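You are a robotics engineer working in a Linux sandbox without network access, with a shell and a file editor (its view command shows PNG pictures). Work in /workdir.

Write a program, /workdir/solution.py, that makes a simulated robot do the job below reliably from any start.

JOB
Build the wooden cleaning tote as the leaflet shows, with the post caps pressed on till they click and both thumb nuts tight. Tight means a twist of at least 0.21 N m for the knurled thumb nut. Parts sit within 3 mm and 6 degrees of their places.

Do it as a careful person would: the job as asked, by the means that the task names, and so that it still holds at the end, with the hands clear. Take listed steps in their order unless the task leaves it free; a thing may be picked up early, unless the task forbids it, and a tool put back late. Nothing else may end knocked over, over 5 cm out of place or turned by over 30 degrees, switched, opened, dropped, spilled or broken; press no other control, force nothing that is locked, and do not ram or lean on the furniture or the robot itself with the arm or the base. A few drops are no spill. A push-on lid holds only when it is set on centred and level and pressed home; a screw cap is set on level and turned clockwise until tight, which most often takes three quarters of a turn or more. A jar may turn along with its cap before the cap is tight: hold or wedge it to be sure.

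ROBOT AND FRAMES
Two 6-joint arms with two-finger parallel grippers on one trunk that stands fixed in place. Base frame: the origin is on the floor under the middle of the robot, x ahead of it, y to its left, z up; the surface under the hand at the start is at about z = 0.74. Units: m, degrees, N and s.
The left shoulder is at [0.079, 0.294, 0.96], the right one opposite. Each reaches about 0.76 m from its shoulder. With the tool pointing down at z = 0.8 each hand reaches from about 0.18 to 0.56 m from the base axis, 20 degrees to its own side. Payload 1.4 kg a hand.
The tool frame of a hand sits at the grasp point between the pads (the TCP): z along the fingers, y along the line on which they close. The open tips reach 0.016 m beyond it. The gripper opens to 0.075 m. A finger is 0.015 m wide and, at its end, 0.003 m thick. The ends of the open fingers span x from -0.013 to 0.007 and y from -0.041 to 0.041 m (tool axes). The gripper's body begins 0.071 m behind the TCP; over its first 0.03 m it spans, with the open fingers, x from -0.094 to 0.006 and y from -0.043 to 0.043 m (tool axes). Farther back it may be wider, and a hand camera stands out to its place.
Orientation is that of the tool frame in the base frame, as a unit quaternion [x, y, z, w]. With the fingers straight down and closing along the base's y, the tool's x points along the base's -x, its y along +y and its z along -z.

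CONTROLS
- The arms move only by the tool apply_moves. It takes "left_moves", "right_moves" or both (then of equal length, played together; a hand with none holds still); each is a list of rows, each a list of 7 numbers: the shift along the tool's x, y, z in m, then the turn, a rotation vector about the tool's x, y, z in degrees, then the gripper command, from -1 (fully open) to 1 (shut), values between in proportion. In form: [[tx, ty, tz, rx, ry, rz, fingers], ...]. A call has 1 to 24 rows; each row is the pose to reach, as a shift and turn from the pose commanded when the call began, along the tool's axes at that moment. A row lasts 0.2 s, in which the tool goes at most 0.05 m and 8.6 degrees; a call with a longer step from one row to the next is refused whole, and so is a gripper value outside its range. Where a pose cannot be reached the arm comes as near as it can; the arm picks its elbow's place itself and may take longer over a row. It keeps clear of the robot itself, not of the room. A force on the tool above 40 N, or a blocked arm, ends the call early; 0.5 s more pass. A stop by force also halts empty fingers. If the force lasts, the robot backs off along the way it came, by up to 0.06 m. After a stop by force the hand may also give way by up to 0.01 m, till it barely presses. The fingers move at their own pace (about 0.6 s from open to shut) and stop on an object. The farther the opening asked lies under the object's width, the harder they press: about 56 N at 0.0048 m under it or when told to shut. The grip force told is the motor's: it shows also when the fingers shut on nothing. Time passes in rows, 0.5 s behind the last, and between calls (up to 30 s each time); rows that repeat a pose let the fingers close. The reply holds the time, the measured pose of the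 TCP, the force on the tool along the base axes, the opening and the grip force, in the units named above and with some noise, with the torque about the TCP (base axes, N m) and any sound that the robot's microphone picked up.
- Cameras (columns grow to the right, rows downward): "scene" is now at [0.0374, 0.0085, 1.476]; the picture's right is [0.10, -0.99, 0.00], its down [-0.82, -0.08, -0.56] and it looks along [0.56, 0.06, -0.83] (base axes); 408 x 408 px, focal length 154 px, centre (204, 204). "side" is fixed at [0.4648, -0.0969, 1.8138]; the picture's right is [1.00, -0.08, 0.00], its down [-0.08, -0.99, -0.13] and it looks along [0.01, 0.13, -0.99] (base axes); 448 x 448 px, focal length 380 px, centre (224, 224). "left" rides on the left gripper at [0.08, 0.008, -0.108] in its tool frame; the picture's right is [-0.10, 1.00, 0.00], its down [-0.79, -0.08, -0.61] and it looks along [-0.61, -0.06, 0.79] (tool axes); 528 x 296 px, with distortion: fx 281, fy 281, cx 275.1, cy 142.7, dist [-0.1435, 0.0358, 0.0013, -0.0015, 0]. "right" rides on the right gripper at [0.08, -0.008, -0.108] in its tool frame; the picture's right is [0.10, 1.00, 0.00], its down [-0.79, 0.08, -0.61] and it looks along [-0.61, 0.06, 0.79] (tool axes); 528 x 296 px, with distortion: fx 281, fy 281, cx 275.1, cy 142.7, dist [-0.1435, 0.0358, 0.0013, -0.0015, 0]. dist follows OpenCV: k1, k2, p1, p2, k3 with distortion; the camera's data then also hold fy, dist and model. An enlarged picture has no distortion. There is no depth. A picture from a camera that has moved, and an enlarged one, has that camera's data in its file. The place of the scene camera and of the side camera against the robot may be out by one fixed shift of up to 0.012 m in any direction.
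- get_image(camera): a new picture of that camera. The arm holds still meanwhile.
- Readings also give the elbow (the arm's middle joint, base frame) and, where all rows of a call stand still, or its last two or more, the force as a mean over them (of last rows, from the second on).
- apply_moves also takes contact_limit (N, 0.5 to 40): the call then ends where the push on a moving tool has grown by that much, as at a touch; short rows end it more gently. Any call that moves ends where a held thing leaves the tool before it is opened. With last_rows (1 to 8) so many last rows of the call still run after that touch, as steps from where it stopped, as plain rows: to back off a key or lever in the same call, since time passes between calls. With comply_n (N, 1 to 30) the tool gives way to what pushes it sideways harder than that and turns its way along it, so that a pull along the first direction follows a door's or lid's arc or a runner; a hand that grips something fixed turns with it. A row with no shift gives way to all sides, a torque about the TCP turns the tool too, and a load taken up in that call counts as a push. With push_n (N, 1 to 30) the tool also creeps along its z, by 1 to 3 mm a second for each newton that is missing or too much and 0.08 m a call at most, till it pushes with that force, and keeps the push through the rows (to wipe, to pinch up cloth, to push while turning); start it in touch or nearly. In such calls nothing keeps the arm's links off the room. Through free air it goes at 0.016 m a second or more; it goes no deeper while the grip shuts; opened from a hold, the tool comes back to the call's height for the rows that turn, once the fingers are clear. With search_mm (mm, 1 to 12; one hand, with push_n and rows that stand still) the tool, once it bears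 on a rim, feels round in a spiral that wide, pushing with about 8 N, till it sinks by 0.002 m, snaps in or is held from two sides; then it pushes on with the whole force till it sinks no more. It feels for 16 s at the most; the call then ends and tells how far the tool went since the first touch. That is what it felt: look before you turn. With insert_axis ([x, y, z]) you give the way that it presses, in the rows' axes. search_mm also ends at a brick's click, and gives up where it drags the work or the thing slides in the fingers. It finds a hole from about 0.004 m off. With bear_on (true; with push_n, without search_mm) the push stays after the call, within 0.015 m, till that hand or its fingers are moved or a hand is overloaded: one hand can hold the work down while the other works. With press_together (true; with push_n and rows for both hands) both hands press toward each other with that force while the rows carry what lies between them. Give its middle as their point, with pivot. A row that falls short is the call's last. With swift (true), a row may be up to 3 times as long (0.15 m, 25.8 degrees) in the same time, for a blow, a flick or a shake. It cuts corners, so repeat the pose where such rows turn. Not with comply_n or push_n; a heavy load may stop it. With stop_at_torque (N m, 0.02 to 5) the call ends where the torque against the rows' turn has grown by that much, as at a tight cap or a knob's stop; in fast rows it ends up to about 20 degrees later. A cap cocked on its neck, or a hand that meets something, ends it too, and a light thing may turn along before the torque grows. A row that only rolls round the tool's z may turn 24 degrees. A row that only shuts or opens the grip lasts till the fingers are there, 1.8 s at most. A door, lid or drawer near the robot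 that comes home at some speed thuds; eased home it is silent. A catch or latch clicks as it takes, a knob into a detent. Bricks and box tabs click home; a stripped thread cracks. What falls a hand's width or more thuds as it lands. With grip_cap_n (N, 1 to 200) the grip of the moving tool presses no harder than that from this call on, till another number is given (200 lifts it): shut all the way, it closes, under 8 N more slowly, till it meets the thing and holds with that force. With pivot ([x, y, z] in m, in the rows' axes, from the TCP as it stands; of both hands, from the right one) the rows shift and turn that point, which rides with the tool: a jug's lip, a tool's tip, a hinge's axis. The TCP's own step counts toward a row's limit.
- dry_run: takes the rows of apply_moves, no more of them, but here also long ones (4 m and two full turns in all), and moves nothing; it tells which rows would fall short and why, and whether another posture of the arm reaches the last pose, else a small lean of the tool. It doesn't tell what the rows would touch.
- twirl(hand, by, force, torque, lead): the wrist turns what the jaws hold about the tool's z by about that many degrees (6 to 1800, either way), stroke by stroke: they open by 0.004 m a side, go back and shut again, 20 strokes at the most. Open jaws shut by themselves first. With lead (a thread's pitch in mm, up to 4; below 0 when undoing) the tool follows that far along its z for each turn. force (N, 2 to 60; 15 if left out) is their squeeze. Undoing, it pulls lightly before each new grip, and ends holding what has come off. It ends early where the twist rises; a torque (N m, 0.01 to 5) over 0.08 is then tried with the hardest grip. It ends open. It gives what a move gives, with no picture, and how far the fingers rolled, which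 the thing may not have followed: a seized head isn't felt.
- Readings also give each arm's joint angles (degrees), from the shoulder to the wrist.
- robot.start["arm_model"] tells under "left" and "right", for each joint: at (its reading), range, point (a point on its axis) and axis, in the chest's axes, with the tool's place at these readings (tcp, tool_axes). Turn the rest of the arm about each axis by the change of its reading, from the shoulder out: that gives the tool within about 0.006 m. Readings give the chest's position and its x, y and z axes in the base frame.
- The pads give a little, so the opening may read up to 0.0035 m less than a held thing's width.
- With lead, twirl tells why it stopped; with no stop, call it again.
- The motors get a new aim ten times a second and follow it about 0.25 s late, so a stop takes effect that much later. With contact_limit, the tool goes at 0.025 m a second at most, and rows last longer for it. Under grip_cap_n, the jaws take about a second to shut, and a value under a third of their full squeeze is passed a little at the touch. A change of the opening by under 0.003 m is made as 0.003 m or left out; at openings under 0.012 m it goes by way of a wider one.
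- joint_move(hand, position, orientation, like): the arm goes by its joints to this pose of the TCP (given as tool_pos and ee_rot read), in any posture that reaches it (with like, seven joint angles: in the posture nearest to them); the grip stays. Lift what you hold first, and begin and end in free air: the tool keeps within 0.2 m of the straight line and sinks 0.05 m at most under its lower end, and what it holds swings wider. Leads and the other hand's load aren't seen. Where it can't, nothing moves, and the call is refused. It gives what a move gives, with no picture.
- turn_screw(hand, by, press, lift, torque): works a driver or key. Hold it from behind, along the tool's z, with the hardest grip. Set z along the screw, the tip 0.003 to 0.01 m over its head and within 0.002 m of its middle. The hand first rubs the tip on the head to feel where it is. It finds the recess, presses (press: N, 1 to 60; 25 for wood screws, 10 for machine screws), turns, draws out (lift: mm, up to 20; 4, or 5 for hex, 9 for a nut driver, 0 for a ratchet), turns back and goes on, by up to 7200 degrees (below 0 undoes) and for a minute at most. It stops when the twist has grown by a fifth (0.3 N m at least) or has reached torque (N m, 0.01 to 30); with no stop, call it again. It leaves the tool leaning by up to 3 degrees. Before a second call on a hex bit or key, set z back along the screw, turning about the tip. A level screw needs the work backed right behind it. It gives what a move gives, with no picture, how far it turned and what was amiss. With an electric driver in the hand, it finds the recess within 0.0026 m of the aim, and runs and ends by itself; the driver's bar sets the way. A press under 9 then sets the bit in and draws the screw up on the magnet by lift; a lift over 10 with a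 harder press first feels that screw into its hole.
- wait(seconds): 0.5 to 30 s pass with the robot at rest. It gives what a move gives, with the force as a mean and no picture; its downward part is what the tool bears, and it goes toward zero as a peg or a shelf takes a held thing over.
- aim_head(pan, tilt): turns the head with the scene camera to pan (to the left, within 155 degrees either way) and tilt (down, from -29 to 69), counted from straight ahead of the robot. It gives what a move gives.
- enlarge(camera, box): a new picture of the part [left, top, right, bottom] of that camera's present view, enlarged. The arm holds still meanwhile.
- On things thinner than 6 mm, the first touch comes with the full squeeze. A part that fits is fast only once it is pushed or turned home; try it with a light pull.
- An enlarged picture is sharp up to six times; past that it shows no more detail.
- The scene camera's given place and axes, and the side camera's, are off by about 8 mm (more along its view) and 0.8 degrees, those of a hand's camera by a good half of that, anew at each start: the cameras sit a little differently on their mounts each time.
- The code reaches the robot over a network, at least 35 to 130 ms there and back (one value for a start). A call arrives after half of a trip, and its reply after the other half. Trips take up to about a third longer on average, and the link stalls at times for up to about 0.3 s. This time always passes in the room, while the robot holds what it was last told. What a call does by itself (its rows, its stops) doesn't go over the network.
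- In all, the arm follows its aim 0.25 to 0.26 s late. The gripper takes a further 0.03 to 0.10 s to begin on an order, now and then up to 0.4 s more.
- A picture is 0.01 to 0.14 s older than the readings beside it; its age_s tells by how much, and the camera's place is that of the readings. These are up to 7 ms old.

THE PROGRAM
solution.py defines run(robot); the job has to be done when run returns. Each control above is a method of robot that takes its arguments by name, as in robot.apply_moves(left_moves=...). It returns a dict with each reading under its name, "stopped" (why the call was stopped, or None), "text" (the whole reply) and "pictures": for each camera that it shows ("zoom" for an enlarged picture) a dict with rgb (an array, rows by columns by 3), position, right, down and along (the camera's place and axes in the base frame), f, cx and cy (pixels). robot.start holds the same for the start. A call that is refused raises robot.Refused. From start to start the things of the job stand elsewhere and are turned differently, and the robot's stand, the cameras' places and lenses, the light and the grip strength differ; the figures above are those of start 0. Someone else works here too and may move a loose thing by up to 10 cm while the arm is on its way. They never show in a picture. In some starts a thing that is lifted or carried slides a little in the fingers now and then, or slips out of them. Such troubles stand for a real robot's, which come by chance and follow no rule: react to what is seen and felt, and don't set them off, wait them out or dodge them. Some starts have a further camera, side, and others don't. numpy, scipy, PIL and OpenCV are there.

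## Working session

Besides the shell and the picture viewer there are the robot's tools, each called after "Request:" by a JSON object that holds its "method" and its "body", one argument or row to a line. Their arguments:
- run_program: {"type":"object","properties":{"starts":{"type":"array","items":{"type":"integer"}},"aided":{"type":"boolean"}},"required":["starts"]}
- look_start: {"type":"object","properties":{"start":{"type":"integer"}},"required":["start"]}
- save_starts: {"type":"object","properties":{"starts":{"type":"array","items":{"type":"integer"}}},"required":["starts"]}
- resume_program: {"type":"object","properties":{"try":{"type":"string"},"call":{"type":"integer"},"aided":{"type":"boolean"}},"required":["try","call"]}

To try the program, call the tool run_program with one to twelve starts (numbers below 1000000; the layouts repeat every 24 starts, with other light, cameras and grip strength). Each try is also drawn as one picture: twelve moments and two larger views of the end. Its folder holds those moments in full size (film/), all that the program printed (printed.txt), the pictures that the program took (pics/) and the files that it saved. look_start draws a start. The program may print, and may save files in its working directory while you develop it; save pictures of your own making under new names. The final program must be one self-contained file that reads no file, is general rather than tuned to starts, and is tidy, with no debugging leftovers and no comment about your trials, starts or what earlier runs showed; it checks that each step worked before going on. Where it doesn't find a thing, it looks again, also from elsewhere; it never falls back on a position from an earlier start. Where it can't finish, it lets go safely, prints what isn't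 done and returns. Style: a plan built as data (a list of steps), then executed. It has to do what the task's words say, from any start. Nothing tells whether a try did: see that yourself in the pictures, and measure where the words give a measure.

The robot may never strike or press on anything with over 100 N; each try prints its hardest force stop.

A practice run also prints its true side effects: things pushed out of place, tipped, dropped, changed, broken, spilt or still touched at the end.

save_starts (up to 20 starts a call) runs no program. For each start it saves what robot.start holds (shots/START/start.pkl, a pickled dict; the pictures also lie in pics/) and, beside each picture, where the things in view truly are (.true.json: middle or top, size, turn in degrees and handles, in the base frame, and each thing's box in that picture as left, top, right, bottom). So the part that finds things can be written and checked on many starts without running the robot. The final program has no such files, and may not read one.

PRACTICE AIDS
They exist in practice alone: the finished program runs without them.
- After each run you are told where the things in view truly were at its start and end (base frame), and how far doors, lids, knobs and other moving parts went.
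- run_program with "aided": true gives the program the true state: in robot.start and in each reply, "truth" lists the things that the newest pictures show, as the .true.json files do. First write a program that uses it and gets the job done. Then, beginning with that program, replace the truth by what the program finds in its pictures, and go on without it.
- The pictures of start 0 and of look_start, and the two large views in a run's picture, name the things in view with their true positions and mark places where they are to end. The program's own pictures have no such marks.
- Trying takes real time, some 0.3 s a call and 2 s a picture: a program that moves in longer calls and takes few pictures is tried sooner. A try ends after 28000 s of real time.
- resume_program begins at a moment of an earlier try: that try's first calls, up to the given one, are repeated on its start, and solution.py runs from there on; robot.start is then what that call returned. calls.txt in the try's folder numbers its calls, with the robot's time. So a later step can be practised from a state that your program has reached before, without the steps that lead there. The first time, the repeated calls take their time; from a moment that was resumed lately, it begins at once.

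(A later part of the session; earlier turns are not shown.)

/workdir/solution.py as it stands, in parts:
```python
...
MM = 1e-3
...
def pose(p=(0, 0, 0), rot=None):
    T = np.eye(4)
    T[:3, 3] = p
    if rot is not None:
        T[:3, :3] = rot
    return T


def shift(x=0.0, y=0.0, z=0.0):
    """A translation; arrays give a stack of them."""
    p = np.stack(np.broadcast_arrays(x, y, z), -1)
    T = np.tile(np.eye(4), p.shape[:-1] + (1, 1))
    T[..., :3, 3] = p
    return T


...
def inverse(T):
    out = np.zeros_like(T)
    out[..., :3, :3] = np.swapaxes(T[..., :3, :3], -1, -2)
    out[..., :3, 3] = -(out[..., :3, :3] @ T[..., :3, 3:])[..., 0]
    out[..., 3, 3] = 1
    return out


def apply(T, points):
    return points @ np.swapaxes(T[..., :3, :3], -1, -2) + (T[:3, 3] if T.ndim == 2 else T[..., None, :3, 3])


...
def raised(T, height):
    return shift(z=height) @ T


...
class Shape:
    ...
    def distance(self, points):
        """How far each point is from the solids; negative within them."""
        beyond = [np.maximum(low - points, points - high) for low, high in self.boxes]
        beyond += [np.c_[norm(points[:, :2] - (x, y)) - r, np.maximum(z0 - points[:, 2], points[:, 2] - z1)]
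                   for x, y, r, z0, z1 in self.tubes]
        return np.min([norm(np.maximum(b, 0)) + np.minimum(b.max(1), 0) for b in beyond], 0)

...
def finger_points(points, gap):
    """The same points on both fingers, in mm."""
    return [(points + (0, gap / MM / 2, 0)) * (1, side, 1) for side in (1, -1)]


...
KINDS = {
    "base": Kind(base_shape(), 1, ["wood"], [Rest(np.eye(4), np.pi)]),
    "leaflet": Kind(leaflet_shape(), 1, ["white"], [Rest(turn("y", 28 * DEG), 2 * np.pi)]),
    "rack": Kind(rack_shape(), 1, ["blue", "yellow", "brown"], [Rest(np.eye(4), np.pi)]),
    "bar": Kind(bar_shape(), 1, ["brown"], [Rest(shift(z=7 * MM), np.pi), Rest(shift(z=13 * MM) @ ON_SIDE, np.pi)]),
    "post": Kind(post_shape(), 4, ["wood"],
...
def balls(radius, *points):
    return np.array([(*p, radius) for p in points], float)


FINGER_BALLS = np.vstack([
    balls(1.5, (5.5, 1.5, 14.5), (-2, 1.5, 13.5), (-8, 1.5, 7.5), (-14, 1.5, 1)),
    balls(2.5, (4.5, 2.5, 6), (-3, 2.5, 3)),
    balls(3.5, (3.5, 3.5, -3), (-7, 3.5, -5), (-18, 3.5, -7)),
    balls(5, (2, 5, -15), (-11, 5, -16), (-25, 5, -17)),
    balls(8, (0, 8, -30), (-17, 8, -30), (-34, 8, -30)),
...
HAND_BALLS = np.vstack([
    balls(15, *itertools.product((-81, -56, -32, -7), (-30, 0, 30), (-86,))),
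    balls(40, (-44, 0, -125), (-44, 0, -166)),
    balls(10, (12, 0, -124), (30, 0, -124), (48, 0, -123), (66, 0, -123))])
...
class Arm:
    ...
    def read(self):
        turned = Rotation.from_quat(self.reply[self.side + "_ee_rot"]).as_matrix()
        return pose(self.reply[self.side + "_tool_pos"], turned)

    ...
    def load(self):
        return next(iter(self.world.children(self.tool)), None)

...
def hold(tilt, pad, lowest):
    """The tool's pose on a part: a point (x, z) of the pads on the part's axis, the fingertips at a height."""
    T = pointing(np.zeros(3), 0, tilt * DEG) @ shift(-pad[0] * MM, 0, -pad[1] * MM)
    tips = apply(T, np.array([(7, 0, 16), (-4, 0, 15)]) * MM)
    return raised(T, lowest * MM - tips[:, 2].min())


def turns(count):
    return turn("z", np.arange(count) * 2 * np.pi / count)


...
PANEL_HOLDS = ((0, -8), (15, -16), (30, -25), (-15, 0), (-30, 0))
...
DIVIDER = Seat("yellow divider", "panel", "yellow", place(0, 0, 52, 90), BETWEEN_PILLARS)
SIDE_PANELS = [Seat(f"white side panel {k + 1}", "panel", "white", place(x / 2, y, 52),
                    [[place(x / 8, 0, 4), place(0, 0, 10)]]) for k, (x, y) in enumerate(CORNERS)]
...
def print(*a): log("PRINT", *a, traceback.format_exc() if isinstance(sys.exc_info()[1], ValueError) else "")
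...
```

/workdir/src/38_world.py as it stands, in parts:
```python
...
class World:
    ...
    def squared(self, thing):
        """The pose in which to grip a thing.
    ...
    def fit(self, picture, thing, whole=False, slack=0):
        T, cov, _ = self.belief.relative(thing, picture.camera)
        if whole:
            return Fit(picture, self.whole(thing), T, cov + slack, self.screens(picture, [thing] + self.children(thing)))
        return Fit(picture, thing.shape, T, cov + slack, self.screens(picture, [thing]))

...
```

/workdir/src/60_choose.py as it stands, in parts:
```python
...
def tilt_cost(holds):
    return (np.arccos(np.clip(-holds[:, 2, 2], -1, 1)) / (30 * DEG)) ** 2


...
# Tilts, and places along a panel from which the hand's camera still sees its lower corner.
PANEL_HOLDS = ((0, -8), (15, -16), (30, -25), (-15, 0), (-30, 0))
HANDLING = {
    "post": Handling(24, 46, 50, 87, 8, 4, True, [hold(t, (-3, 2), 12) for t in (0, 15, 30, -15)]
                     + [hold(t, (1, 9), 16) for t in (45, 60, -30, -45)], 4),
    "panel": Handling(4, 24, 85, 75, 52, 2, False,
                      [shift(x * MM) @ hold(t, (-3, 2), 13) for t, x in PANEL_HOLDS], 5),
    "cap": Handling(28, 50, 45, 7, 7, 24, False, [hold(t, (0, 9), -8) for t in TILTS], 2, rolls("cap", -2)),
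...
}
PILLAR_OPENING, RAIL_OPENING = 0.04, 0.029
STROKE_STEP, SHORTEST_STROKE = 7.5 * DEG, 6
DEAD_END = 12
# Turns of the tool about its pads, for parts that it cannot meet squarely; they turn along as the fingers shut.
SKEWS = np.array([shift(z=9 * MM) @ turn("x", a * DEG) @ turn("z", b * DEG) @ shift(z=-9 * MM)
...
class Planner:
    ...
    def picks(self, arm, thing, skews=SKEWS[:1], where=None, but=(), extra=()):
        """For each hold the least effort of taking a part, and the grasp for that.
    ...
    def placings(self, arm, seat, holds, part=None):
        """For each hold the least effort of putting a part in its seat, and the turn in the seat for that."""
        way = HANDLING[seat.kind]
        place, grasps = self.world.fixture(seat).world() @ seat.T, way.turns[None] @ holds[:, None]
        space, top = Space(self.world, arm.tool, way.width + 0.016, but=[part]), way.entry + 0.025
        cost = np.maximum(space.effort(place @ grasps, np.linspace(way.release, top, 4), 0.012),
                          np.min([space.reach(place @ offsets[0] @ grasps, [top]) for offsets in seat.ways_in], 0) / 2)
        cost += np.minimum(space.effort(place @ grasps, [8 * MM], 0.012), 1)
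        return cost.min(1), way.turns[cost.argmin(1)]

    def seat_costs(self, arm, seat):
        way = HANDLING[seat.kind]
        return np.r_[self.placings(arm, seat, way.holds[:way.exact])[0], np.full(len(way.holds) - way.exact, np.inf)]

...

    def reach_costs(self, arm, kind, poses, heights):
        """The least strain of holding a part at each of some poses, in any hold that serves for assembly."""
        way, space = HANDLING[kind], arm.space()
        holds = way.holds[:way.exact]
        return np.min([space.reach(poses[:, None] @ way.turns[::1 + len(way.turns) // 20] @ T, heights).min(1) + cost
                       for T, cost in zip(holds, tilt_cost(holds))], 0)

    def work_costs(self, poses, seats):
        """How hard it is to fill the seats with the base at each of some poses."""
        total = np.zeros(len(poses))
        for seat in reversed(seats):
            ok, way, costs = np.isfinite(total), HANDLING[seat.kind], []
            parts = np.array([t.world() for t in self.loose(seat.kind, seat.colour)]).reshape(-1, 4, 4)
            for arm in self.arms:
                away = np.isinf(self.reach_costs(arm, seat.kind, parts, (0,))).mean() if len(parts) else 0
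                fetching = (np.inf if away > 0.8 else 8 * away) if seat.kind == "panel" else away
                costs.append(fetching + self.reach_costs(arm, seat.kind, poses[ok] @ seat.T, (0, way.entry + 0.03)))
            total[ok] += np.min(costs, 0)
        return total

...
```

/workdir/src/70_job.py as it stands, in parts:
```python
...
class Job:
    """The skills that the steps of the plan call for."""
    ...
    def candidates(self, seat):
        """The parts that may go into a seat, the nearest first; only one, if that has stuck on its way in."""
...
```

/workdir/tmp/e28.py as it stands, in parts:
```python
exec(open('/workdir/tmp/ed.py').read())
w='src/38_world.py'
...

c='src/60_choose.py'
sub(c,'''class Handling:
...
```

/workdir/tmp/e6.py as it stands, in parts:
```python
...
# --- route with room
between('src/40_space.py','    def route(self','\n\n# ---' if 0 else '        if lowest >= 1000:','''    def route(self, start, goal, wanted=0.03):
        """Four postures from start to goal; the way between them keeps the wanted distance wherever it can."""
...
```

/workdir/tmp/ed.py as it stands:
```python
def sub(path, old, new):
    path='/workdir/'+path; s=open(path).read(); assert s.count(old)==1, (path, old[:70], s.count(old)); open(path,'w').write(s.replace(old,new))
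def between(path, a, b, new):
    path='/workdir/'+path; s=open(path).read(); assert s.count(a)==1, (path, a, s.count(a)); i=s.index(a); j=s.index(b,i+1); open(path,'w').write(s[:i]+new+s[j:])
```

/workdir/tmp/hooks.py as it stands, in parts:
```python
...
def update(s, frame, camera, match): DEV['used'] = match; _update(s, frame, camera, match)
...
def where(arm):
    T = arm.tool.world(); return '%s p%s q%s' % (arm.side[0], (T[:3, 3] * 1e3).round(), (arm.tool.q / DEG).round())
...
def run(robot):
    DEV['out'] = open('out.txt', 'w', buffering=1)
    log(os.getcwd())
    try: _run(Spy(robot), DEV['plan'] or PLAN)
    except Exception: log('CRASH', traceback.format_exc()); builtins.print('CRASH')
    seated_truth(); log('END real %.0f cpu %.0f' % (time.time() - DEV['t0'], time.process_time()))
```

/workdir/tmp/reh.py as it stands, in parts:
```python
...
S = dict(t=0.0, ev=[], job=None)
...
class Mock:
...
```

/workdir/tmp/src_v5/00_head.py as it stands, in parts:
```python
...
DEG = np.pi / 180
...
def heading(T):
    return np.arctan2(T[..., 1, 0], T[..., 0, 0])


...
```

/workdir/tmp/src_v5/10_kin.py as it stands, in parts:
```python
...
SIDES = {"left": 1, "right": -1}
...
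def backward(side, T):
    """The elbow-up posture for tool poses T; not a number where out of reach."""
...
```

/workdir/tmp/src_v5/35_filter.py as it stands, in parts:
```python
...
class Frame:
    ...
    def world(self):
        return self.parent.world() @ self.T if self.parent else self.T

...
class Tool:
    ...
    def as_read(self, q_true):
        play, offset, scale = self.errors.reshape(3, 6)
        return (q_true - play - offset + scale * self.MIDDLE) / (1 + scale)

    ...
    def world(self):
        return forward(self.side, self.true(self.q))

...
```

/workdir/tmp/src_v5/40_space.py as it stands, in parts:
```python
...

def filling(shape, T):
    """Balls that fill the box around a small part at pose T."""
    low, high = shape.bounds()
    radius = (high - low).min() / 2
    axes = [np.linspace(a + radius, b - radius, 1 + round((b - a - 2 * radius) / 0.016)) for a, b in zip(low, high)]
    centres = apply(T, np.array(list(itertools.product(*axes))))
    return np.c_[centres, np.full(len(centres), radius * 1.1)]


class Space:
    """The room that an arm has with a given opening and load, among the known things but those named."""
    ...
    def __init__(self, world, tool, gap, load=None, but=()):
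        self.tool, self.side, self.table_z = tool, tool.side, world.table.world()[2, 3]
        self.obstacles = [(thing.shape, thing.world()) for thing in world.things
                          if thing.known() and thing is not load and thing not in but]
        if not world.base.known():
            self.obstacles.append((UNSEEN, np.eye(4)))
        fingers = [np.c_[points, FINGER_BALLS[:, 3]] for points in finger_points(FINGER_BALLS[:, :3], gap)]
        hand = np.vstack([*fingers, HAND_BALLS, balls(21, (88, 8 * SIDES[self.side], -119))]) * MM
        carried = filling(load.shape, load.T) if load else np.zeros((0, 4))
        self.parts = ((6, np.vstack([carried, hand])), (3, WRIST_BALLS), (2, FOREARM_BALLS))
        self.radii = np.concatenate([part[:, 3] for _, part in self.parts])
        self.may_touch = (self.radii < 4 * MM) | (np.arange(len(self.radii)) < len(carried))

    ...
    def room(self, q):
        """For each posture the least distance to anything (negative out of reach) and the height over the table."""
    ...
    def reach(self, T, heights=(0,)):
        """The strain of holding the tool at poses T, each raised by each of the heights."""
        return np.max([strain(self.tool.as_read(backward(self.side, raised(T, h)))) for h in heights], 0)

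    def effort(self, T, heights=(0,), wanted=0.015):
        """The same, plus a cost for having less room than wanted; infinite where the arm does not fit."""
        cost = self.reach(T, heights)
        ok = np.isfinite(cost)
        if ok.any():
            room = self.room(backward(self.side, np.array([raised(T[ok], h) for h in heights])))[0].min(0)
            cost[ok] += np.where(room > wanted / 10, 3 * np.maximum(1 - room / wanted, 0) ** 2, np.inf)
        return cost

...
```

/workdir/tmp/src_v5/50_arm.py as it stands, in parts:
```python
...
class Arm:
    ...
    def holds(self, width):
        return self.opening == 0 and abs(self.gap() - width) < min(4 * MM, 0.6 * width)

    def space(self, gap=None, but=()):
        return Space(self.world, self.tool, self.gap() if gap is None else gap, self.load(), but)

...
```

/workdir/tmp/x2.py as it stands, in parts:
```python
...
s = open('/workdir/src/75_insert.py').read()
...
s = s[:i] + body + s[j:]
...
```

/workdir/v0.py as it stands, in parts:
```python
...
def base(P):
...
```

```bash
cd /workdir; cat > tmp/g1.py <<'E'
exec(open('/workdir/solution.py').read().split('# ==== dev hooks')[0])
np.set_printoptions(precision=0,suppress=True,linewidth=200)
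def hb(g): return np.vstack([*[np.c_[p,FINGER_BALLS[:,3]] for p in finger_points(FINGER_BALLS[:,:3],g)],HAND_BALLS,balls(21,(88,8,-119))])*MM
B=KINDS['base'].shape
for t,x in list(PANEL_HOLDS)+[(8,-10),(8,-5),(15,-10),(15,-5),(22,-15),(30,-10),(30,0)]:
  H=shift(x*MM)@hold(t,(-3,2),13)
  out=[]
  for name,seat,tn in (('toward',SIDE_PANELS[0],0),('away',SIDE_PANELS[0],1),('div',DIVIDER,0)):
    for g in (.004,.02):
      b=hb(g); r=[(B.distance(apply(seat.T@raised(turns(2)[tn]@H,h*MM),b[:,:3]))-b[:,3]).min()*1e3 for h in (64,58,52)]
      out.append('%s%s'%(name if g<.01 else '',np.array(r)))
  c=apply(inverse(H@pose((.08,.008,-.108),np.array([[-.1,1,0],[-.79,-.08,-.61],[-.61,-.06,.79]]).T)),np.array([[-.0475,0,-.037]]))[0]
  print((t,x),' '.join(out),'corner row %.0f'%(c[1]/c[2]*281+143))
E
python3 tmp/g1.py
for f in runs/02[67]*/out.txt runs/030*/out.txt; do awk '/STEP put in the yellow/{on=1} /STEP put in the white side panel 1/{on=0} on&&/lower panel/{s=s" "$(NF-2)"_"$(NF-1)} END{printf "%s;", s}' $f; done | sed 's/True_6[0-9.]*//g; s/True_//g; s/  */ /g'
python3 - <<'E'
import pickle,glob,numpy as np,collections
C=collections.Counter()
for f in sorted(glob.glob('/workdir/runs/030_start*/k*.pkl')+glob.glob('/workdir/runs/027_start*/k*.pkl')):
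    d=pickle.load(open(f,'rb'))
    B=[T for k,T in d['others'] if k=='base'][0]
    P=np.linalg.inv(B)@d['T']; c=np.linalg.inv(d['T']); cb=np.linalg.inv(B)[:3,3]
    if P[2,3]<.145 and abs(P[0,3])<.12 and abs(P[1,3])<.06:
        kind='div' if abs(P[0,3])<.01 else 'side' if abs(P[0,3])<.08 else 'end'
        tilt=np.degrees(np.arcsin(c[2,2]))+52.3
        C[kind,int(round(tilt/15)*15),('toward' if (cb[0]-P[0,3])*P[0,3]<0 else 'away') if kind=='side' else '']+=1
print(sorted(C.items()))
E
```

```text
(0, -8) toward[27. 25. 24.] [30. 28. 27.] away[9. 9. 6.] [14. 14. 12.] div[9. 9. 6.] [14. 14. 12.] corner row 21
(15, -16) toward[7. 4. 3.] [13. 10. 10.] away[31. 30. 29.] [34. 33. 32.] div[7. 4. 3.] [13. 10. 10.] corner row 10
(30, -25) toward[-1. -1. -1.] [6. 6. 6.] away[43. 38. 34.] [44. 39. 35.] div[-1. -1. -1.] [6. 6. 6.] corner row 2
(-15, 0) toward[36. 36. 36.] [38. 38. 38.] away[-2. -2. -4.] [6. 6. 2.] div[-2. -2. -4.] [6. 6. 2.] corner row 34
(-30, 0) toward[34. 34. 34.] [35. 35. 35.] away[-2. -3. -5.] [ 1. -3. -5.] div[-2. -3. -5.] [ 1. -3. -5.] corner row 61
(8, -10) toward[17. 15. 14.] [21. 19. 18.] away[18. 17. 17.] [22. 21. 21.] div[17. 15. 14.] [21. 19. 18.] corner row 11
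(8, -5) toward[21. 19. 18.] [25. 23. 22.] away[14. 13. 13.] [19. 17. 17.] div[14. 13. 13.] [19. 17. 17.] corner row 2
(15, -10) toward[11.  9.  8.] [16. 14. 13.] away[26. 24. 24.] [29. 28. 27.] div[11.  9.  8.] [16. 14. 13.] corner row -1
(15, -5) toward[15. 13. 12.] [19. 17. 17.] away[22. 20. 19.] [25. 24. 23.] div[15. 13. 12.] [19. 17. 17.] corner row -11
(22, -15) toward[ 3.  0. -0.] [9. 7. 7.] away[38. 37. 36.] [41. 39. 38.] div[ 3.  0. -0.] [9. 7. 7.] corner row -3
(30, -10) toward[-0. -1. -1.] [7. 7. 7.] away[43. 41. 40.] [45. 43. 42.] div[-0. -1. -1.] [7. 7. 7.] corner row -25
(30, 0) toward[5. 5. 5.] [11. 11. 10.] away[33. 32. 30.] [36. 35. 33.] div[5. 5. 5.] [11. 11. 10.] corner row -47
 47.2; 40.2; 45.6; 39.4; 44.3; 44.1; 43.4; 42.9; 44.6; 37.4; 44.4; 43.9; 44.4; 44.4; 32.8;; 45.0; 42.9; 43.4; 43.9; 43.3; 45.0; 44.5; 50.0; 44.4; 43.9; 47.2; 47.6; 49.4; 45.1; 43.6; 45.7; 44.2; 43.6; 44.0; 46.3;[(('div', 0, ''), 18), (('end', -15, ''), 4), (('end', 0, ''), 32), (('end', 15, ''), 9), (('end', 30, ''), 1), (('side', -15, 'toward'), 6), (('side', 0, 'away'), 26), (('side', 0, 'toward'), 41)]
```

```bash
cd /workdir; cp -r src tmp/src_v6; python3 - <<'E'
exec(open('/workdir/tmp/ed.py').read())
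sub('src/40_space.py','''def filling(shape, T):''','''def hand_balls(side, gaps):
    """The hand and its camera, with the fingers at one gap or at several."""
    fingers = [np.c_[points, FINGER_BALLS[:, 3]] for gap in np.ravel(gaps)
               for points in finger_points(FINGER_BALLS[:, :3], gap)]
    return np.vstack([*fingers, HAND_BALLS, balls(21, (88, 8 * SIDES[side], -119))]) * MM


def cramped(room, wanted):
    """A cost for having less room than wanted; infinite where there is next to none."""
    return np.where(room > wanted / 10, 3 * np.maximum(1 - room / wanted, 0) ** 2, np.inf)


def filling(shape, T):''')
sub('src/40_space.py','''        fingers = [np.c_[points, FINGER_BALLS[:, 3]] for points in finger_points(FINGER_BALLS[:, :3], gap)]
        hand = np.vstack([*fingers, HAND_BALLS, balls(21, (88, 8 * SIDES[self.side], -119))]) * MM
''','')
sub('src/40_space.py','np.vstack([carried, hand])','np.vstack([carried, hand_balls(self.side, gap)])')
sub('src/40_space.py','''"""The same, plus a cost for having less room than wanted; infinite where the arm does not fit."""''','''"""The same, plus the cost of being cramped."""''')
sub('src/40_space.py','np.where(room > wanted / 10, 3 * np.maximum(1 - room / wanted, 0) ** 2, np.inf)\n        return cost','cramped(room, wanted)\n        return cost')
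sub('src/60_choose.py','PANEL_HOLDS = ((0, -8), (15, -16)','PANEL_HOLDS = ((0, -8), (8, -10), (15, -16)')
sub('src/60_choose.py','for t, x in PANEL_HOLDS], 5)','for t, x in PANEL_HOLDS], 6)')
sub('src/60_choose.py','''        space, top = Space(self.world, arm.tool, way.width + 0.016, but=[part]), way.entry + 0.025
''','''        space, top = Space(self.world, arm.tool, way.width + np.array([0, SLACK]), but=[part]), way.entry + 0.025
''')
sub('src/60_choose.py','PILLAR_OPENING, RAIL_OPENING = 0.04, 0.029\n','PILLAR_OPENING, RAIL_OPENING = 0.04, 0.029\n# How much the fingers open to let go where there is little room.\nSLACK = 0.016\n')
between('src/60_choose.py','    def reach_costs(','    def work_costs(','''    def reach_costs(self, arm, kind, poses, heights, seat=None):
        """The least strain of holding a part at each of some poses; over a seat, the base must leave the hand room."""
        way, hand = HANDLING[kind], hand_balls(arm.side, HANDLING[kind].width)
        grasps = (way.turns[::1 + len(way.turns) // 20, None] @ way.holds[:way.exact]).reshape(-1, 4, 4)
        costs = tilt_cost(grasps)
        if seat:
            centres = apply(raised(seat.T @ grasps, way.release), hand[:, :3])
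            costs += cramped(np.array([(self.world.base.shape.distance(c) - hand[:, 3]).min() for c in centres]), 0.012)
        return (arm.space().reach(poses[:, None] @ grasps, heights) + costs).min(1)

''')
sub('src/60_choose.py','''                costs.append(fetching + self.reach_costs(arm, seat.kind, poses[ok] @ seat.T, (0, way.entry + 0.03)))
''','''                placing = self.reach_costs(arm, seat.kind, poses[ok] @ seat.T, (0, way.entry + 0.03), seat)
                costs.append(fetching + placing)
''')
E
sed -n '/def reach_costs/,/def base_haul/p' src/60_choose.py; grep -n "0\.016" src/7*.py; sed -i 's/+ 0\.016/+ SLACK/' src/70_job.py src/75_insert.py; ./build.sh tmp/hooks.py; cat tmp/reh.py | head -70
```

```text
    def reach_costs(self, arm, kind, poses, heights, seat=None):
        """The least strain of holding a part at each of some poses; over a seat, the base must leave the hand room."""
        way, hand = HANDLING[kind], hand_balls(arm.side, HANDLING[kind].width)
        grasps = (way.turns[::1 + len(way.turns) // 20, None] @ way.holds[:way.exact]).reshape(-1, 4, 4)
        costs = tilt_cost(grasps)
        if seat:
            centres = apply(raised(seat.T @ grasps, way.release), hand[:, :3])
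            costs += cramped(np.array([(self.world.base.shape.distance(c) - hand[:, 3]).min() for c in centres]), 0.012)
        return (arm.space().reach(poses[:, None] @ grasps, heights) + costs).min(1)

    def work_costs(self, poses, seats):
        """How hard it is to fill the seats with the base at each of some poses."""
        total = np.zeros(len(poses))
        for seat in reversed(seats):
            ok, way, costs = np.isfinite(total), HANDLING[seat.kind], []
            parts = np.array([t.world() for t in self.loose(seat.kind, seat.colour)]).reshape(-1, 4, 4)
            for arm in self.arms:
                away = np.isinf(self.reach_costs(arm, seat.kind, parts, (0,))).mean() if len(parts) else 0
                fetching = (np.inf if away > 0.8 else 8 * away) if seat.kind == "panel" else away
                placing = self.reach_costs(arm, seat.kind, poses[ok] @ seat.T, (0, way.entry + 0.03), seat)
                costs.append(fetching + placing)
            total[ok] += np.min(costs, 0)
        return total

    def base_haul(self, seats):
src/70_job.py:406:                    arm.grip(arm.gap() + 0.016)
src/70_job.py:421:                self.let_go(arm, arm.gap() + 0.016)
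src/75_insert.py:118:        self.job.let_go(self.arm, self.way.width + 0.016)
src/75_insert.py:130:        space = Space(self.world, self.arm.tool, self.way.width + 0.016, but=[self.part])
built 2722
"""offline rehearsal of the planner: perfect kinematic robot, no vision. usage: reh.py [-v] layout[:seed] ..."""
exec(open('/workdir/tmp/off.py').read())
import traceback, builtins
V = '-v' in sys.argv
S = dict(t=0.0, ev=[], job=None)
def ev(*a):
    S['ev'].append(' '.join(map(str, a)))
    if V: builtins.print('[%4.0f]' % S['t'], *a, flush=True)
def print(*a): ev('!!', *a, 'CRASH ' + traceback.format_exc() if isinstance(sys.exc_info()[1], ValueError) else '')
class Mock:
    class Refused(Exception): pass
    def __init__(s):
        s.start = pickle.load(open('/workdir/shots/0/start.pkl', 'rb'))
        s.rep = {k: v for k, v in s.start.items() if k != 'pictures'}; s.rep.update(text='', stopped=None)
    def apply_moves(s, left_moves=None, right_moves=None, **k):
        side, rows = ('left', left_moves) if left_moves else ('right', right_moves)
        arm = [a for a in S['job'].arms if a.side == side][0]
        rep = s.rep = dict(s.rep); rep['text'] = ''
        T = arm.read()
        for r in rows:
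            N = arm.command @ from_twist(np.r_[r[:3], np.array(r[3:6]) * DEG]); q = backward(side, N); S['t'] += .2
            if not np.isfinite(q).all() or (q < JOINT_LOW - 9 * DEG).any() or (q > JOINT_HIGH + 3 * DEG).any():
                rep['text'] = 'out of reach'; ev('   short', side, (N[:3, 3] * 1e3).round(), (q / DEG).round()); break
            T = N
        S['t'] += .6
        sp = Space(S['job'].world, arm.tool, arm.gap()); c = sp.centres(backward(side, T)); d = (BODY.distance(c) - sp.radii).min()
        if d < 0: ev('   body %.0f' % (d * 1e3), side)
        rep[side + '_tool_pos'] = list(T[:3, 3]); rep[side + '_ee_rot'] = list(Rotation.from_matrix(T[:3, :3]).as_quat())
        rep[side + '_finger_gap'] = arm.opening or S.get('width', .024)
        return rep
    def aim_head(s, **k): pass
Arm.look = lambda s, *a: None
Arm.find_fingers = lambda s: None
World.observe = World.track = lambda s, *a, **k: True
World.find_lost = World.turned_over = lambda s, *a: None
Job.survey = lambda s: s.use(None)
Job.look_around = lambda s: None
Insertion.holds_fast = lambda s: True
CapInsertion.put_in = lambda s: s.lower(1.5 * MM, 1) or True
_hand = Insertion.hand_over
def turn_once(s):
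    s.arm.grip(0); s.arm.send(s.commands(s.stroke, -3 * MM)); s.arm.grip(s.way.opening); ev('   stroke', len(s.stroke)); return True
Tightening.turn_once = turn_once
_seize = Job.seize
def seize(s, arm, thing, *a):
    S['width'] = HANDLING[thing.kind].width if thing.kind in HANDLING else .012
    _seize(s, arm, thing, *a)
Job.seize = seize
def traced(cls, name, show):
    fn = getattr(cls, name)
    def w(s, *a, **k):
        t = time.process_time(); r = fn(s, *a, **k); x = show(s, a, r)
        if x: ev('  ', name, x, '(%.1f)' % (time.process_time() - t))
        return r
    setattr(cls, name, w)
traced(Planner, 'supply', lambda s, a, r: '%s %.1f %s %s %s' % (a[0].kind, r[0].cost, r[0].arm and r[0].arm.side, r[0].thing and (r[0].thing.world()[:2, 3] * 1e3).round(), '' if r[1] is None else 'FERRY %s' % (r[1][:2, 3] * 1e3).round()))
traced(Job, 'put_down', lambda s, a, r: '%s up %.2f %s' % ((a[1][:2, 3] * 1e3).round(), a[1][2, 2], a[0].side))
traced(Planner, 'ferry', lambda s, a, r: r[0].arm and a[0].T[2, 2] < .5 and 'cost %.1f pick tilt %.0f' % (r[0].cost, np.arccos(-(a[0].world() @ r[0].grasp)[2, 2]) / DEG))
traced(Planner, 'hindrance', lambda s, a, r: '%s by %s' % (a[0].kind, r[0] and r[0].kind))
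traced(Planner, 'hemmed_in', lambda s, a, r: [(t.kind, (t.world()[:2, 3] * 1e3).round()) for t in r])
traced(Planner, 'best_haul', lambda s, a, r: '%s %.1f %s %s -> %s turn %.0f blockers %s' % (a[0].kind, r.cost, r.arm.side, (r.path[0][:2, 3] * 1e3).round(), (r.path[-1][:2, 3] * 1e3).round(), wrap(heading(r.path[-1]) - heading(r.path[0])) / DEG, [t.kind for t in r.blockers]))
_init = Job.__init__
def layout(W, n, seed):
    rng = np.random.default_rng(seed); D = pickle.load(open(f'/workdir/tmp/W{n}.pkl', 'rb')); W.table_edges = D[-1]
    G = np.eye(4)
    if seed:
        G = shift(.45 + rng.uniform(-.02, .02), rng.uniform(-.03, .03)) @ turn('z', rng.uniform(-4, 4) * DEG) @ shift(-.45)
    for t, (k, T, c, ok, _) in zip(W.things, D[:-1]):
        t.colour = c
        if k == 'panel': continue
```

```bash
cd /workdir; tail -32 tmp/reh.py; grep -l "W{" tmp/*.py; export OMP_NUM_THREADS=1; (timeout 550 python3 tmp/reh.py 0 1 2 3 4 5 6 7 8 0:1 0:2 3:1 > tmp/reh_a.txt 2>&1 &) ; timeout 550 python3 tmp/reh.py 10 11 12 13 14 15 16 17 0:3 0:4 3:2 > tmp/reh_b.txt 2>&1; sleep 20; cat tmp/reh_a.txt tmp/reh_b.txt | cut -c1-200
```

```text
    def free(t, T, m):
        g = Ground([footprint(o) for o in W.things if o.known() and o is not t and o.kind != 'stand'], W.table_edges)
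        return g.clearance(outline(t.shape, T)) > m and T[0, 3] > .18 and T[0, 3] < .66
    for t in W.things:
        if t.parent is None and t.kind in HANDLING:
            while True:
                T = shift(rng.uniform(.2, .6), rng.uniform(-.4, .4)) @ KINDS[t.kind].rests[0].T
                if free(t, T, .03): t.attach(W.table, T, spread(1, 1)); break
        elif seed and t.parent is W.table and t.kind in HANDLING:
            for _ in range(20):
                T = shift(*rng.uniform(-.04, .04, 2)) @ t.T @ turn('z', rng.uniform(-1, 1))
                if free(t, T, .022): t.T = T; break
def init(s, robot):
    _init(s, robot); S['job'] = s; layout(s.world, *S['which']); rng = np.random.default_rng(S['which'][1] + 1000 * S['which'][0])
    for a in s.arms: a.tool.errors[6:12] = rng.normal(size=6) * Tool.OFFSET * .9
Job.__init__ = init
_attempt = attempt
def attempt(job, step, n):
    if V: ev(step.name)
    step = step._replace(skill=getattr(Job, step.skill.__name__, Job.survey))
    return _attempt(job, step, min(n, 6))
if __name__ == '__main__':
  for a in sys.argv[1:]:
    if a[0] == '-': continue
    S.update(t=0.0, ev=[], which=(int(a.split(':')[0]), int((a + ':0').split(':')[1]))); t0 = time.process_time()
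    try: run(Mock())
    except Exception: ev('!! CRASH', traceback.format_exc())
    E = S['ev']; costs = [float(e.split()[2]) for e in E if e.split()[0] == 'supply']
    builtins.print(a, 'OK  ' if any('is built' in e for e in E) else 'FAIL', 't %.0f cpu %.0f' % (S['t'], time.process_time() - t0), 'maxcost %.1f' % max(costs or [0]), 'putdowns', sum('put_down' in e for e in E), 'hauls', [e.split()[1][0] for e in E if 'best_haul' in e], 'strokes', [e.split()[1] for e in E if 'stroke ' in e], flush=True)
    last = None
    for e in E:
        if ('!!' in e and 'is built' not in e or 'short' in e or 'body' in e) and not V and e[:9] + e[-12:] != last: builtins.print('     ', e[:140] if 'CRASH' not in e else e, flush=True); last = e[:9] + e[-12:]
tmp/off.py
tmp/reh.py
0 OK   t 934 cpu 33 maxcost 4.0 putdowns 6 hauls ['b'] strokes ['30', '22']
1 OK   t 1026 cpu 36 maxcost 1.6 putdowns 6 hauls ['r', 'b', 'r'] strokes ['24', '31']
2 OK   t 834 cpu 19 maxcost 2.6 putdowns 4 hauls ['b'] strokes ['22', '30']
3 OK   t 949 cpu 22 maxcost 2.8 putdowns 6 hauls ['b'] strokes ['25', '31']
4 OK   t 951 cpu 17 maxcost 5.0 putdowns 7 hauls ['r', 'b', 'r'] strokes ['24', '31']
5 OK   t 881 cpu 16 maxcost 1.6 putdowns 3 hauls ['b'] strokes ['24', '31']
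6 OK   t 938 cpu 22 maxcost 1.6 putdowns 5 hauls ['b'] strokes ['21', '31']
7 OK   t 1010 cpu 26 maxcost 2.1 putdowns 8 hauls ['r', 'b', 'r'] strokes ['31', '22']
8 OK   t 981 cpu 21 maxcost 1.6 putdowns 6 hauls ['b'] strokes ['23', '31']
0:1 FAIL t 439 cpu 23 maxcost inf putdowns 2 hauls ['b', 'b', 'b', 'b', 'b', 'b', 'b'] strokes []
      !! put in the white side panel 4: no panel can be brought to its place 
      !! Not done: put in the white side panel 4; put in the blue end panel 1; put in the blue end panel 2; put in the post cap 1; put in the post
0:2 OK   t 949 cpu 32 maxcost 1.6 putdowns 7 hauls ['b'] strokes ['31', '22']
3:1 OK   t 964 cpu 26 maxcost 3.2 putdowns 6 hauls ['b'] strokes ['30', '31']
10 OK   t 1007 cpu 35 maxcost 5.3 putdowns 7 hauls ['r', 'b', 'r'] strokes ['31', '25']
11 OK   t 1044 cpu 45 maxcost 5.3 putdowns 9 hauls ['b'] strokes ['31', '19']
12 OK   t 959 cpu 26 maxcost 1.6 putdowns 5 hauls ['r', 'b', 'r'] strokes ['31', '31']
13 OK   t 901 cpu 26 maxcost 1.9 putdowns 6 hauls ['b', 'b'] strokes ['31', '31']
14 OK   t 1045 cpu 21 maxcost 1.7 putdowns 7 hauls ['r', 'b', 'r'] strokes ['30', '31']
15 OK   t 910 cpu 26 maxcost 2.0 putdowns 5 hauls ['r', 'b', 'b'] strokes ['31', '23']
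16 OK   t 981 cpu 22 maxcost 3.1 putdowns 6 hauls ['r', 'b', 'r'] strokes ['27', '31']
17 OK   t 926 cpu 19 maxcost 3.1 putdowns 5 hauls ['r', 'b', 'r'] strokes ['25', '31']
0:3 OK   t 933 cpu 28 maxcost 1.6 putdowns 6 hauls ['b'] strokes ['31', '20']
0:4 OK   t 1019 cpu 37 maxcost 3.3 putdowns 9 hauls ['b'] strokes ['31', '23']
3:2 OK   t 944 cpu 24 maxcost 2.0 putdowns 6 hauls ['b'] strokes ['22', '31']
```

```bash
cd /workdir; cat > tmp/g2.py <<'E'
import sys
src=open('/workdir/tmp/reh.py').read()
exec(src.split("if __name__")[0])
np.set_printoptions(precision=1,suppress=True,linewidth=200)
_f=Job.fetch
def fetch(s,seat):
    if seat.kind=='panel':
        arm=s.arms[0]; P=s.planner; way=HANDLING['panel']
        T=s.world.base.world()@seat.T
        G=(way.turns[:,None]@way.holds).reshape(-1,4,4)
        builtins.print(seat.name,T[:2,3]*1e3,'%.0f'%(heading(s.world.base.world())/DEG),'placing',P.seat_costs(arm,seat),'work',P.reach_costs(arm,'panel',T[None],(0,.105),seat),'reach',arm.space().reach(T@G,(0,.105)),'picks',[P.picks(arm,t)[0] for t in s.candidates(seat)][:2])
    if seat.name.startswith('blue end panel 2'): raise SystemExit
    _f(s,seat)
Job.fetch=fetch
a=sys.argv[1]
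S.update(t=0.0, ev=[], which=(int(a.split(':')[0]), int((a + ':0').split(':')[1])))
ATTEMPTS=1
run(Mock())
E
export OMP_NUM_THREADS=1; python3 tmp/g2.py 0:1 | cut -c1-330 & python3 tmp/g2.py 0 | cut -c1-330 > tmp/x.txt; wait; echo; cat tmp/x.txt; cat src/10_kin.py | sed -n 1,65p | grep -n -A14 "def strain"; grep -n "JOINT_" src/10_kin.py
```

```text
yellow divider [395. 180.] 81 placing [1.6 1.  2.6 inf inf inf] work [0.1] reach [inf inf inf inf inf inf  0.  0.  0.  0. inf inf] picks [array([1.4, 0.6, 0.9, 1.8, inf, inf])]
white side panel 1 [349.8 243.3] 81 placing [0.  0.3 1.  1.3 0.  1. ] work [0.] reach [0.  0.  0.  1.6 0.  0.  0.  0.  0.  0.4 0.  0. ] picks [array([0.5, 0.6, 0.9, 1.8, inf, inf]), array([0.5, 0.6, 0.9, 1.8, 2.3, inf])]
white side panel 2 [458.3 225.2] 81 placing [0.  0.3 1.  1.1 0.  1. ] work [0.] reach [0.  0.  0.  1.3 0.  0.  0.  0.  0.  0.4 0.  0.1] picks [array([inf, inf, inf, 1.9, 5.3, 5.5]), array([0.2, 0.3, 0.6, 1.5, inf, inf])]
white side panel 3 [331.7 134.8] 81 placing [0.  0.3 2.6 inf 0.  2.5] work [0.] reach [0.9 3.6 inf inf 0.  0.  0.  0.  0.  0.  0.  1.2] picks [array([0.5, 0.6, 0.9, 1.8, 2.3, inf]), array([inf, inf, inf, 1.9, 5.3, 5.5])]
white side panel 4 [440.2 116.7] 81 placing [0.  0.3 2.6 inf inf inf] work [0.] reach [0.3 0.9 5.4 inf 0.  0.  0.  0.  0.  0.  inf inf] picks [array([inf, inf, inf, 1.9, 5.3, 5.5])]

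yellow divider [410. 140.] 68 placing [1.6 1.  2.6 inf inf inf] work [0.1] reach [inf inf inf inf inf inf  0.  0.  0.  0. inf inf] picks [array([0.5, 0.6, 0.9, 1.8, 3.3, 3.8])]
white side panel 1 [379.1 211.4] 68 placing [0.  0.3 1.1 3.5 0.  1. ] work [0.] reach [0.  0.  0.  0.1 0.  0.  0.  0.  0.1 2.5 0.  0. ] picks [array([0.3, 0.4, 0.7, 1.7, 2.2, 3.8]), array([0.5, 0.6, 0.9, 1.8, 1.3, 5. ])]
white side panel 2 [481.4 170.9] 68 placing [0.  0.3 1.3 inf 0.3 inf] work [0.] reach [0.  0.  0.  0.3 0.3 inf 0.  0.  0.4 inf 0.  0. ] picks [array([5. , inf, 1.3, 1.8, 1.9, 3.4]), array([0.2, 0.3, 0.6, 1.5, 0.8, 4.2])]
white side panel 3 [338.6 109.1] 68 placing [0.  0.3 2.  inf 0.  1. ] work [0.] reach [0.  0.3 1.  inf 0.  0.  0.  0.  0.  0.  0.  0. ] picks [array([0.5, 0.6, 0.9, 1.8, 1.1, inf]), array([5. , inf, 1.3, 1.8, 1.9, 3.4])]
white side panel 4 [440.9  68.6] 68 placing [0.1 0.3 2.6 inf inf inf] work [0.1] reach [0.  0.3 2.5 inf 0.  0.  0.1 0.  0.  0.  4.  inf] picks [array([5. , inf, 1.3, 1.8, 1.9, 3.4])]
blue end panel 1 [450.5 242.3] 68 placing [0.  0.  0.  0.6 inf inf] work [0.] reach [inf inf inf inf inf inf  0.  0.  0.  0. inf inf] picks [array([0.7, 0.3, 0.5, 1.4, 1.7, 1.5]), array([0.2, 0.3, 0.5, 1.4, 0.3, 4.5])]
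blue end panel 2 [369.5  37.7] 68 placing [0.  0.  0.  0.6 inf inf] work [0.] reach [inf inf inf inf inf inf  0.  0.  0.  0. inf inf] picks [array([0.7, 0.3, 0.5, 1.4, 1.7, 1.5])]
46:def strain(q):
47-    """How near postures come to the ends of the joints' ranges; infinite beyond them."""
48-    spare = np.minimum(q - JOINT_LOW, JOINT_HIGH - q) / JOINT_EASE
49-    cost = 2 * np.maximum(1 - spare, 0) ** 2 + 5 * np.maximum(1 - 2 * spare, 0) ** 2
50-    return np.where((spare > 0.1).all(-1), cost.sum(-1), np.inf)
51-
52-
53-def joint_twists(side, q):
54-    """The twist of the tool, in its own axes, for a turn of each joint."""
55-    frames = chain(side, q)
56-    back = inverse(frames[-1])
57-    return np.stack([adjoint(back @ F)[:, 3 + "xyz".index(a)] for F, a in zip(frames, JOINT_AXES)], 1)
58-
59-
60-def pointing(p, yaw, tilt=0.0):
6:JOINT_AXES = "zyyyxz"
7:JOINT_LOW = np.array([-125, -45, 32, -87, -70, -115]) * DEG
8:JOINT_HIGH = np.array([125, 100, 170, 87, 70, 115]) * DEG
9:JOINT_SPARE = np.array([8, 8, 14, 8, 8, 8]) * DEG
10:JOINT_EASE = np.array([20, 15, 28, 10, 30, 20]) * DEG
18:    for k, (link, axis) in enumerate(zip(links, JOINT_AXES)):
48:    spare = np.minimum(q - JOINT_LOW, JOINT_HIGH - q) / JOINT_EASE
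57:    return np.stack([adjoint(back @ F)[:, 3 + "xyz".index(a)] for F, a in zip(frames, JOINT_AXES)], 1)
```

```bash
cd /workdir; cat > tmp/g3.py <<'E'
import sys
src=open('/workdir/tmp/reh.py').read()
exec(src.split("if __name__")[0])
np.set_printoptions(precision=1,suppress=True,linewidth=200)
_f=Job.fetch
def fetch(s,seat):
    if seat.name=='white side panel 4':
        arm=s.arms[0]; P=s.planner; way=HANDLING['panel']
        t=s.candidates(seat)[0]; T=s.world.squared(t); builtins.print(T[:3,3]*1e3, heading(T)/DEG)
        sp=Space(s.world,arm.tool,way.opening,but=[t])
        for tn in way.turns:
          for H,n in zip(way.holds,PANEL_HOLDS):
            G=np.array([raised(T@tn@H,h) for h in (0,.04,.085)]); q=backward('left',G)
            builtins.print(n,sp.reach(G),sp.room(q)[0]*1e3,(arm.tool.as_read(q)[[0,2]]/DEG).round().ravel())
        raise SystemExit
    _f(s,seat)
Job.fetch=fetch
a=sys.argv[1]
S.update(t=0.0, ev=[], which=(int(a.split(':')[0]), int((a + ':0').split(':')[1])))
run(Mock())
E
export OMP_NUM_THREADS=1; python3 tmp/g3.py 0:1 | cut -c1-330 & python3 tmp/g3.py 0 | cut -c1-330 > tmp/x.txt; wait; echo; cat tmp/x.txt
```

```text
[572.8 401.7 782.8] 70.34823218721085
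(0, -8) [inf inf inf] [-1000. -1000. -1000.] [ 14.  nan  nan  nan  -1. -57.  14.  nan  nan  nan  -1. -57.]
(8, -10) [3.9 inf inf] [   10.2 -1000.  -1000. ] [ 12.  67.  36.  73.  -8. -59.  12.  nan  nan  nan  -8. -59.]
(15, -16) [0.2 0.8 inf] [10.2 23.3 40. ] [  9.  59.  51.  63. -14. -61.   9.  61.  27.  84. -14. -61.]
(30, -25) [0. 0. 0.] [ 9.4 23.5 40. ] [  4.  50.  69.  48. -29. -64.   4.  47.  56.  64. -29. -64.]
(-15, 0) [inf inf inf] [-1000. -1000. -1000.] [ 18.  nan  nan  nan  11. -52.  18.  nan  nan  nan  11. -52.]
(-30, 0) [inf inf inf] [-1000. -1000. -1000.] [ 21.  nan  nan  nan  21. -45.  21.  nan  nan  nan  21. -45.]
(0, -8) [inf inf inf] [   10.1    23.1 -1000. ] [  8.  60.  49.  70.  -1. 117.   8.  63.  25.  92.  -1. 117.]
(8, -10) [inf inf inf] [-1000. -1000. -1000.] [ 10.  69.  32.  83.   6. 120.  10.  nan  nan  nan   6. 120.]
(15, -16) [inf inf inf] [-1000. -1000. -1000.] [ 13.  nan  nan  nan  11. 123.  13.  nan  nan  nan  11. 123.]
(30, -25) [inf inf inf] [-1000. -1000. -1000.] [ 18.  nan  nan  nan  22. 131.  18.  nan  nan  nan  22. 131.]
(-15, 0) [4.2 4.2 4.3] [ 7.3 23.4 40. ] [  3.  53.  68.  53. -15. 112.   3.  48.  56.  69. -15. 112.]
(-30, 0) [2.4 2.4 2.4] [ 2.7 23.7 40. ] [ -2.  52.  77.  41. -30. 110.  -2.  44.  70.  55. -30. 110.]

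[553.6 380.3 782.8] 73.19495528545379
(0, -8) [1.2 inf inf] [   10.1    23.1 -1000. ] [ 13.  65.  42.  71.   2. -61.  13.  nan  nan  nan   2. -61.]
(8, -10) [0.1 0.4 inf] [10.2 23.2 40. ] [ 10.  59.  54.  62.  -6. -64.  10.  59.  34.  82.  -6. -64.]
(15, -16) [0.  0.  0.5] [10.2 23.3 40. ] [  7.  54.  62.  56. -12. -66.   7.  52.  47.  73. -12. -66.]
(30, -25) [0. 0. 0.] [ 9.4 23.5 40. ] [  1.  48.  74.  45. -27. -70.   1.  44.  62.  62. -27. -70.]
(-15, 0) [inf inf inf] [-1000. -1000. -1000.] [ 17.  nan  nan  nan  14. -56.  17.  nan  nan  nan  14. -56.]
(-30, 0) [inf inf inf] [-1000. -1000. -1000.] [ 20.  nan  nan  nan  25. -49.  20.  nan  nan  nan  25. -49.]
(0, -8) [3.9 4.  4.5] [10.1 23.1 40. ] [  6.  55.  61.  61.   2. 112.   6.  53.  46.  79.   2. 112.]
(8, -10) [inf inf inf] [   10.2    23.2 -1000. ] [  9.  60.  52.  70.   9. 115.   9.  61.  30.  90.   9. 115.]
(15, -16) [inf inf inf] [-1000. -1000. -1000.] [ 11.  66.  38.  81.  15. 118.  11.  nan  nan  nan  15. 118.]
(30, -25) [inf inf inf] [-1000. -1000. -1000.] [ 16.  nan  nan  nan  26. 127.  16.  nan  nan  nan  26. 127.]
(-15, 0) [0.9 0.9 0.9] [ 7.3 23.4 40. ] [  0.  51.  74.  49. -13. 107.   0.  46.  63.  65. -13. 107.]
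(-30, 0) [0.4 0.4 0.4] [ 2.7 23.7 40. ] [ -4.  51.  80.  39. -28. 104.  -4.  44.  73.  54. -28. 104.]
```

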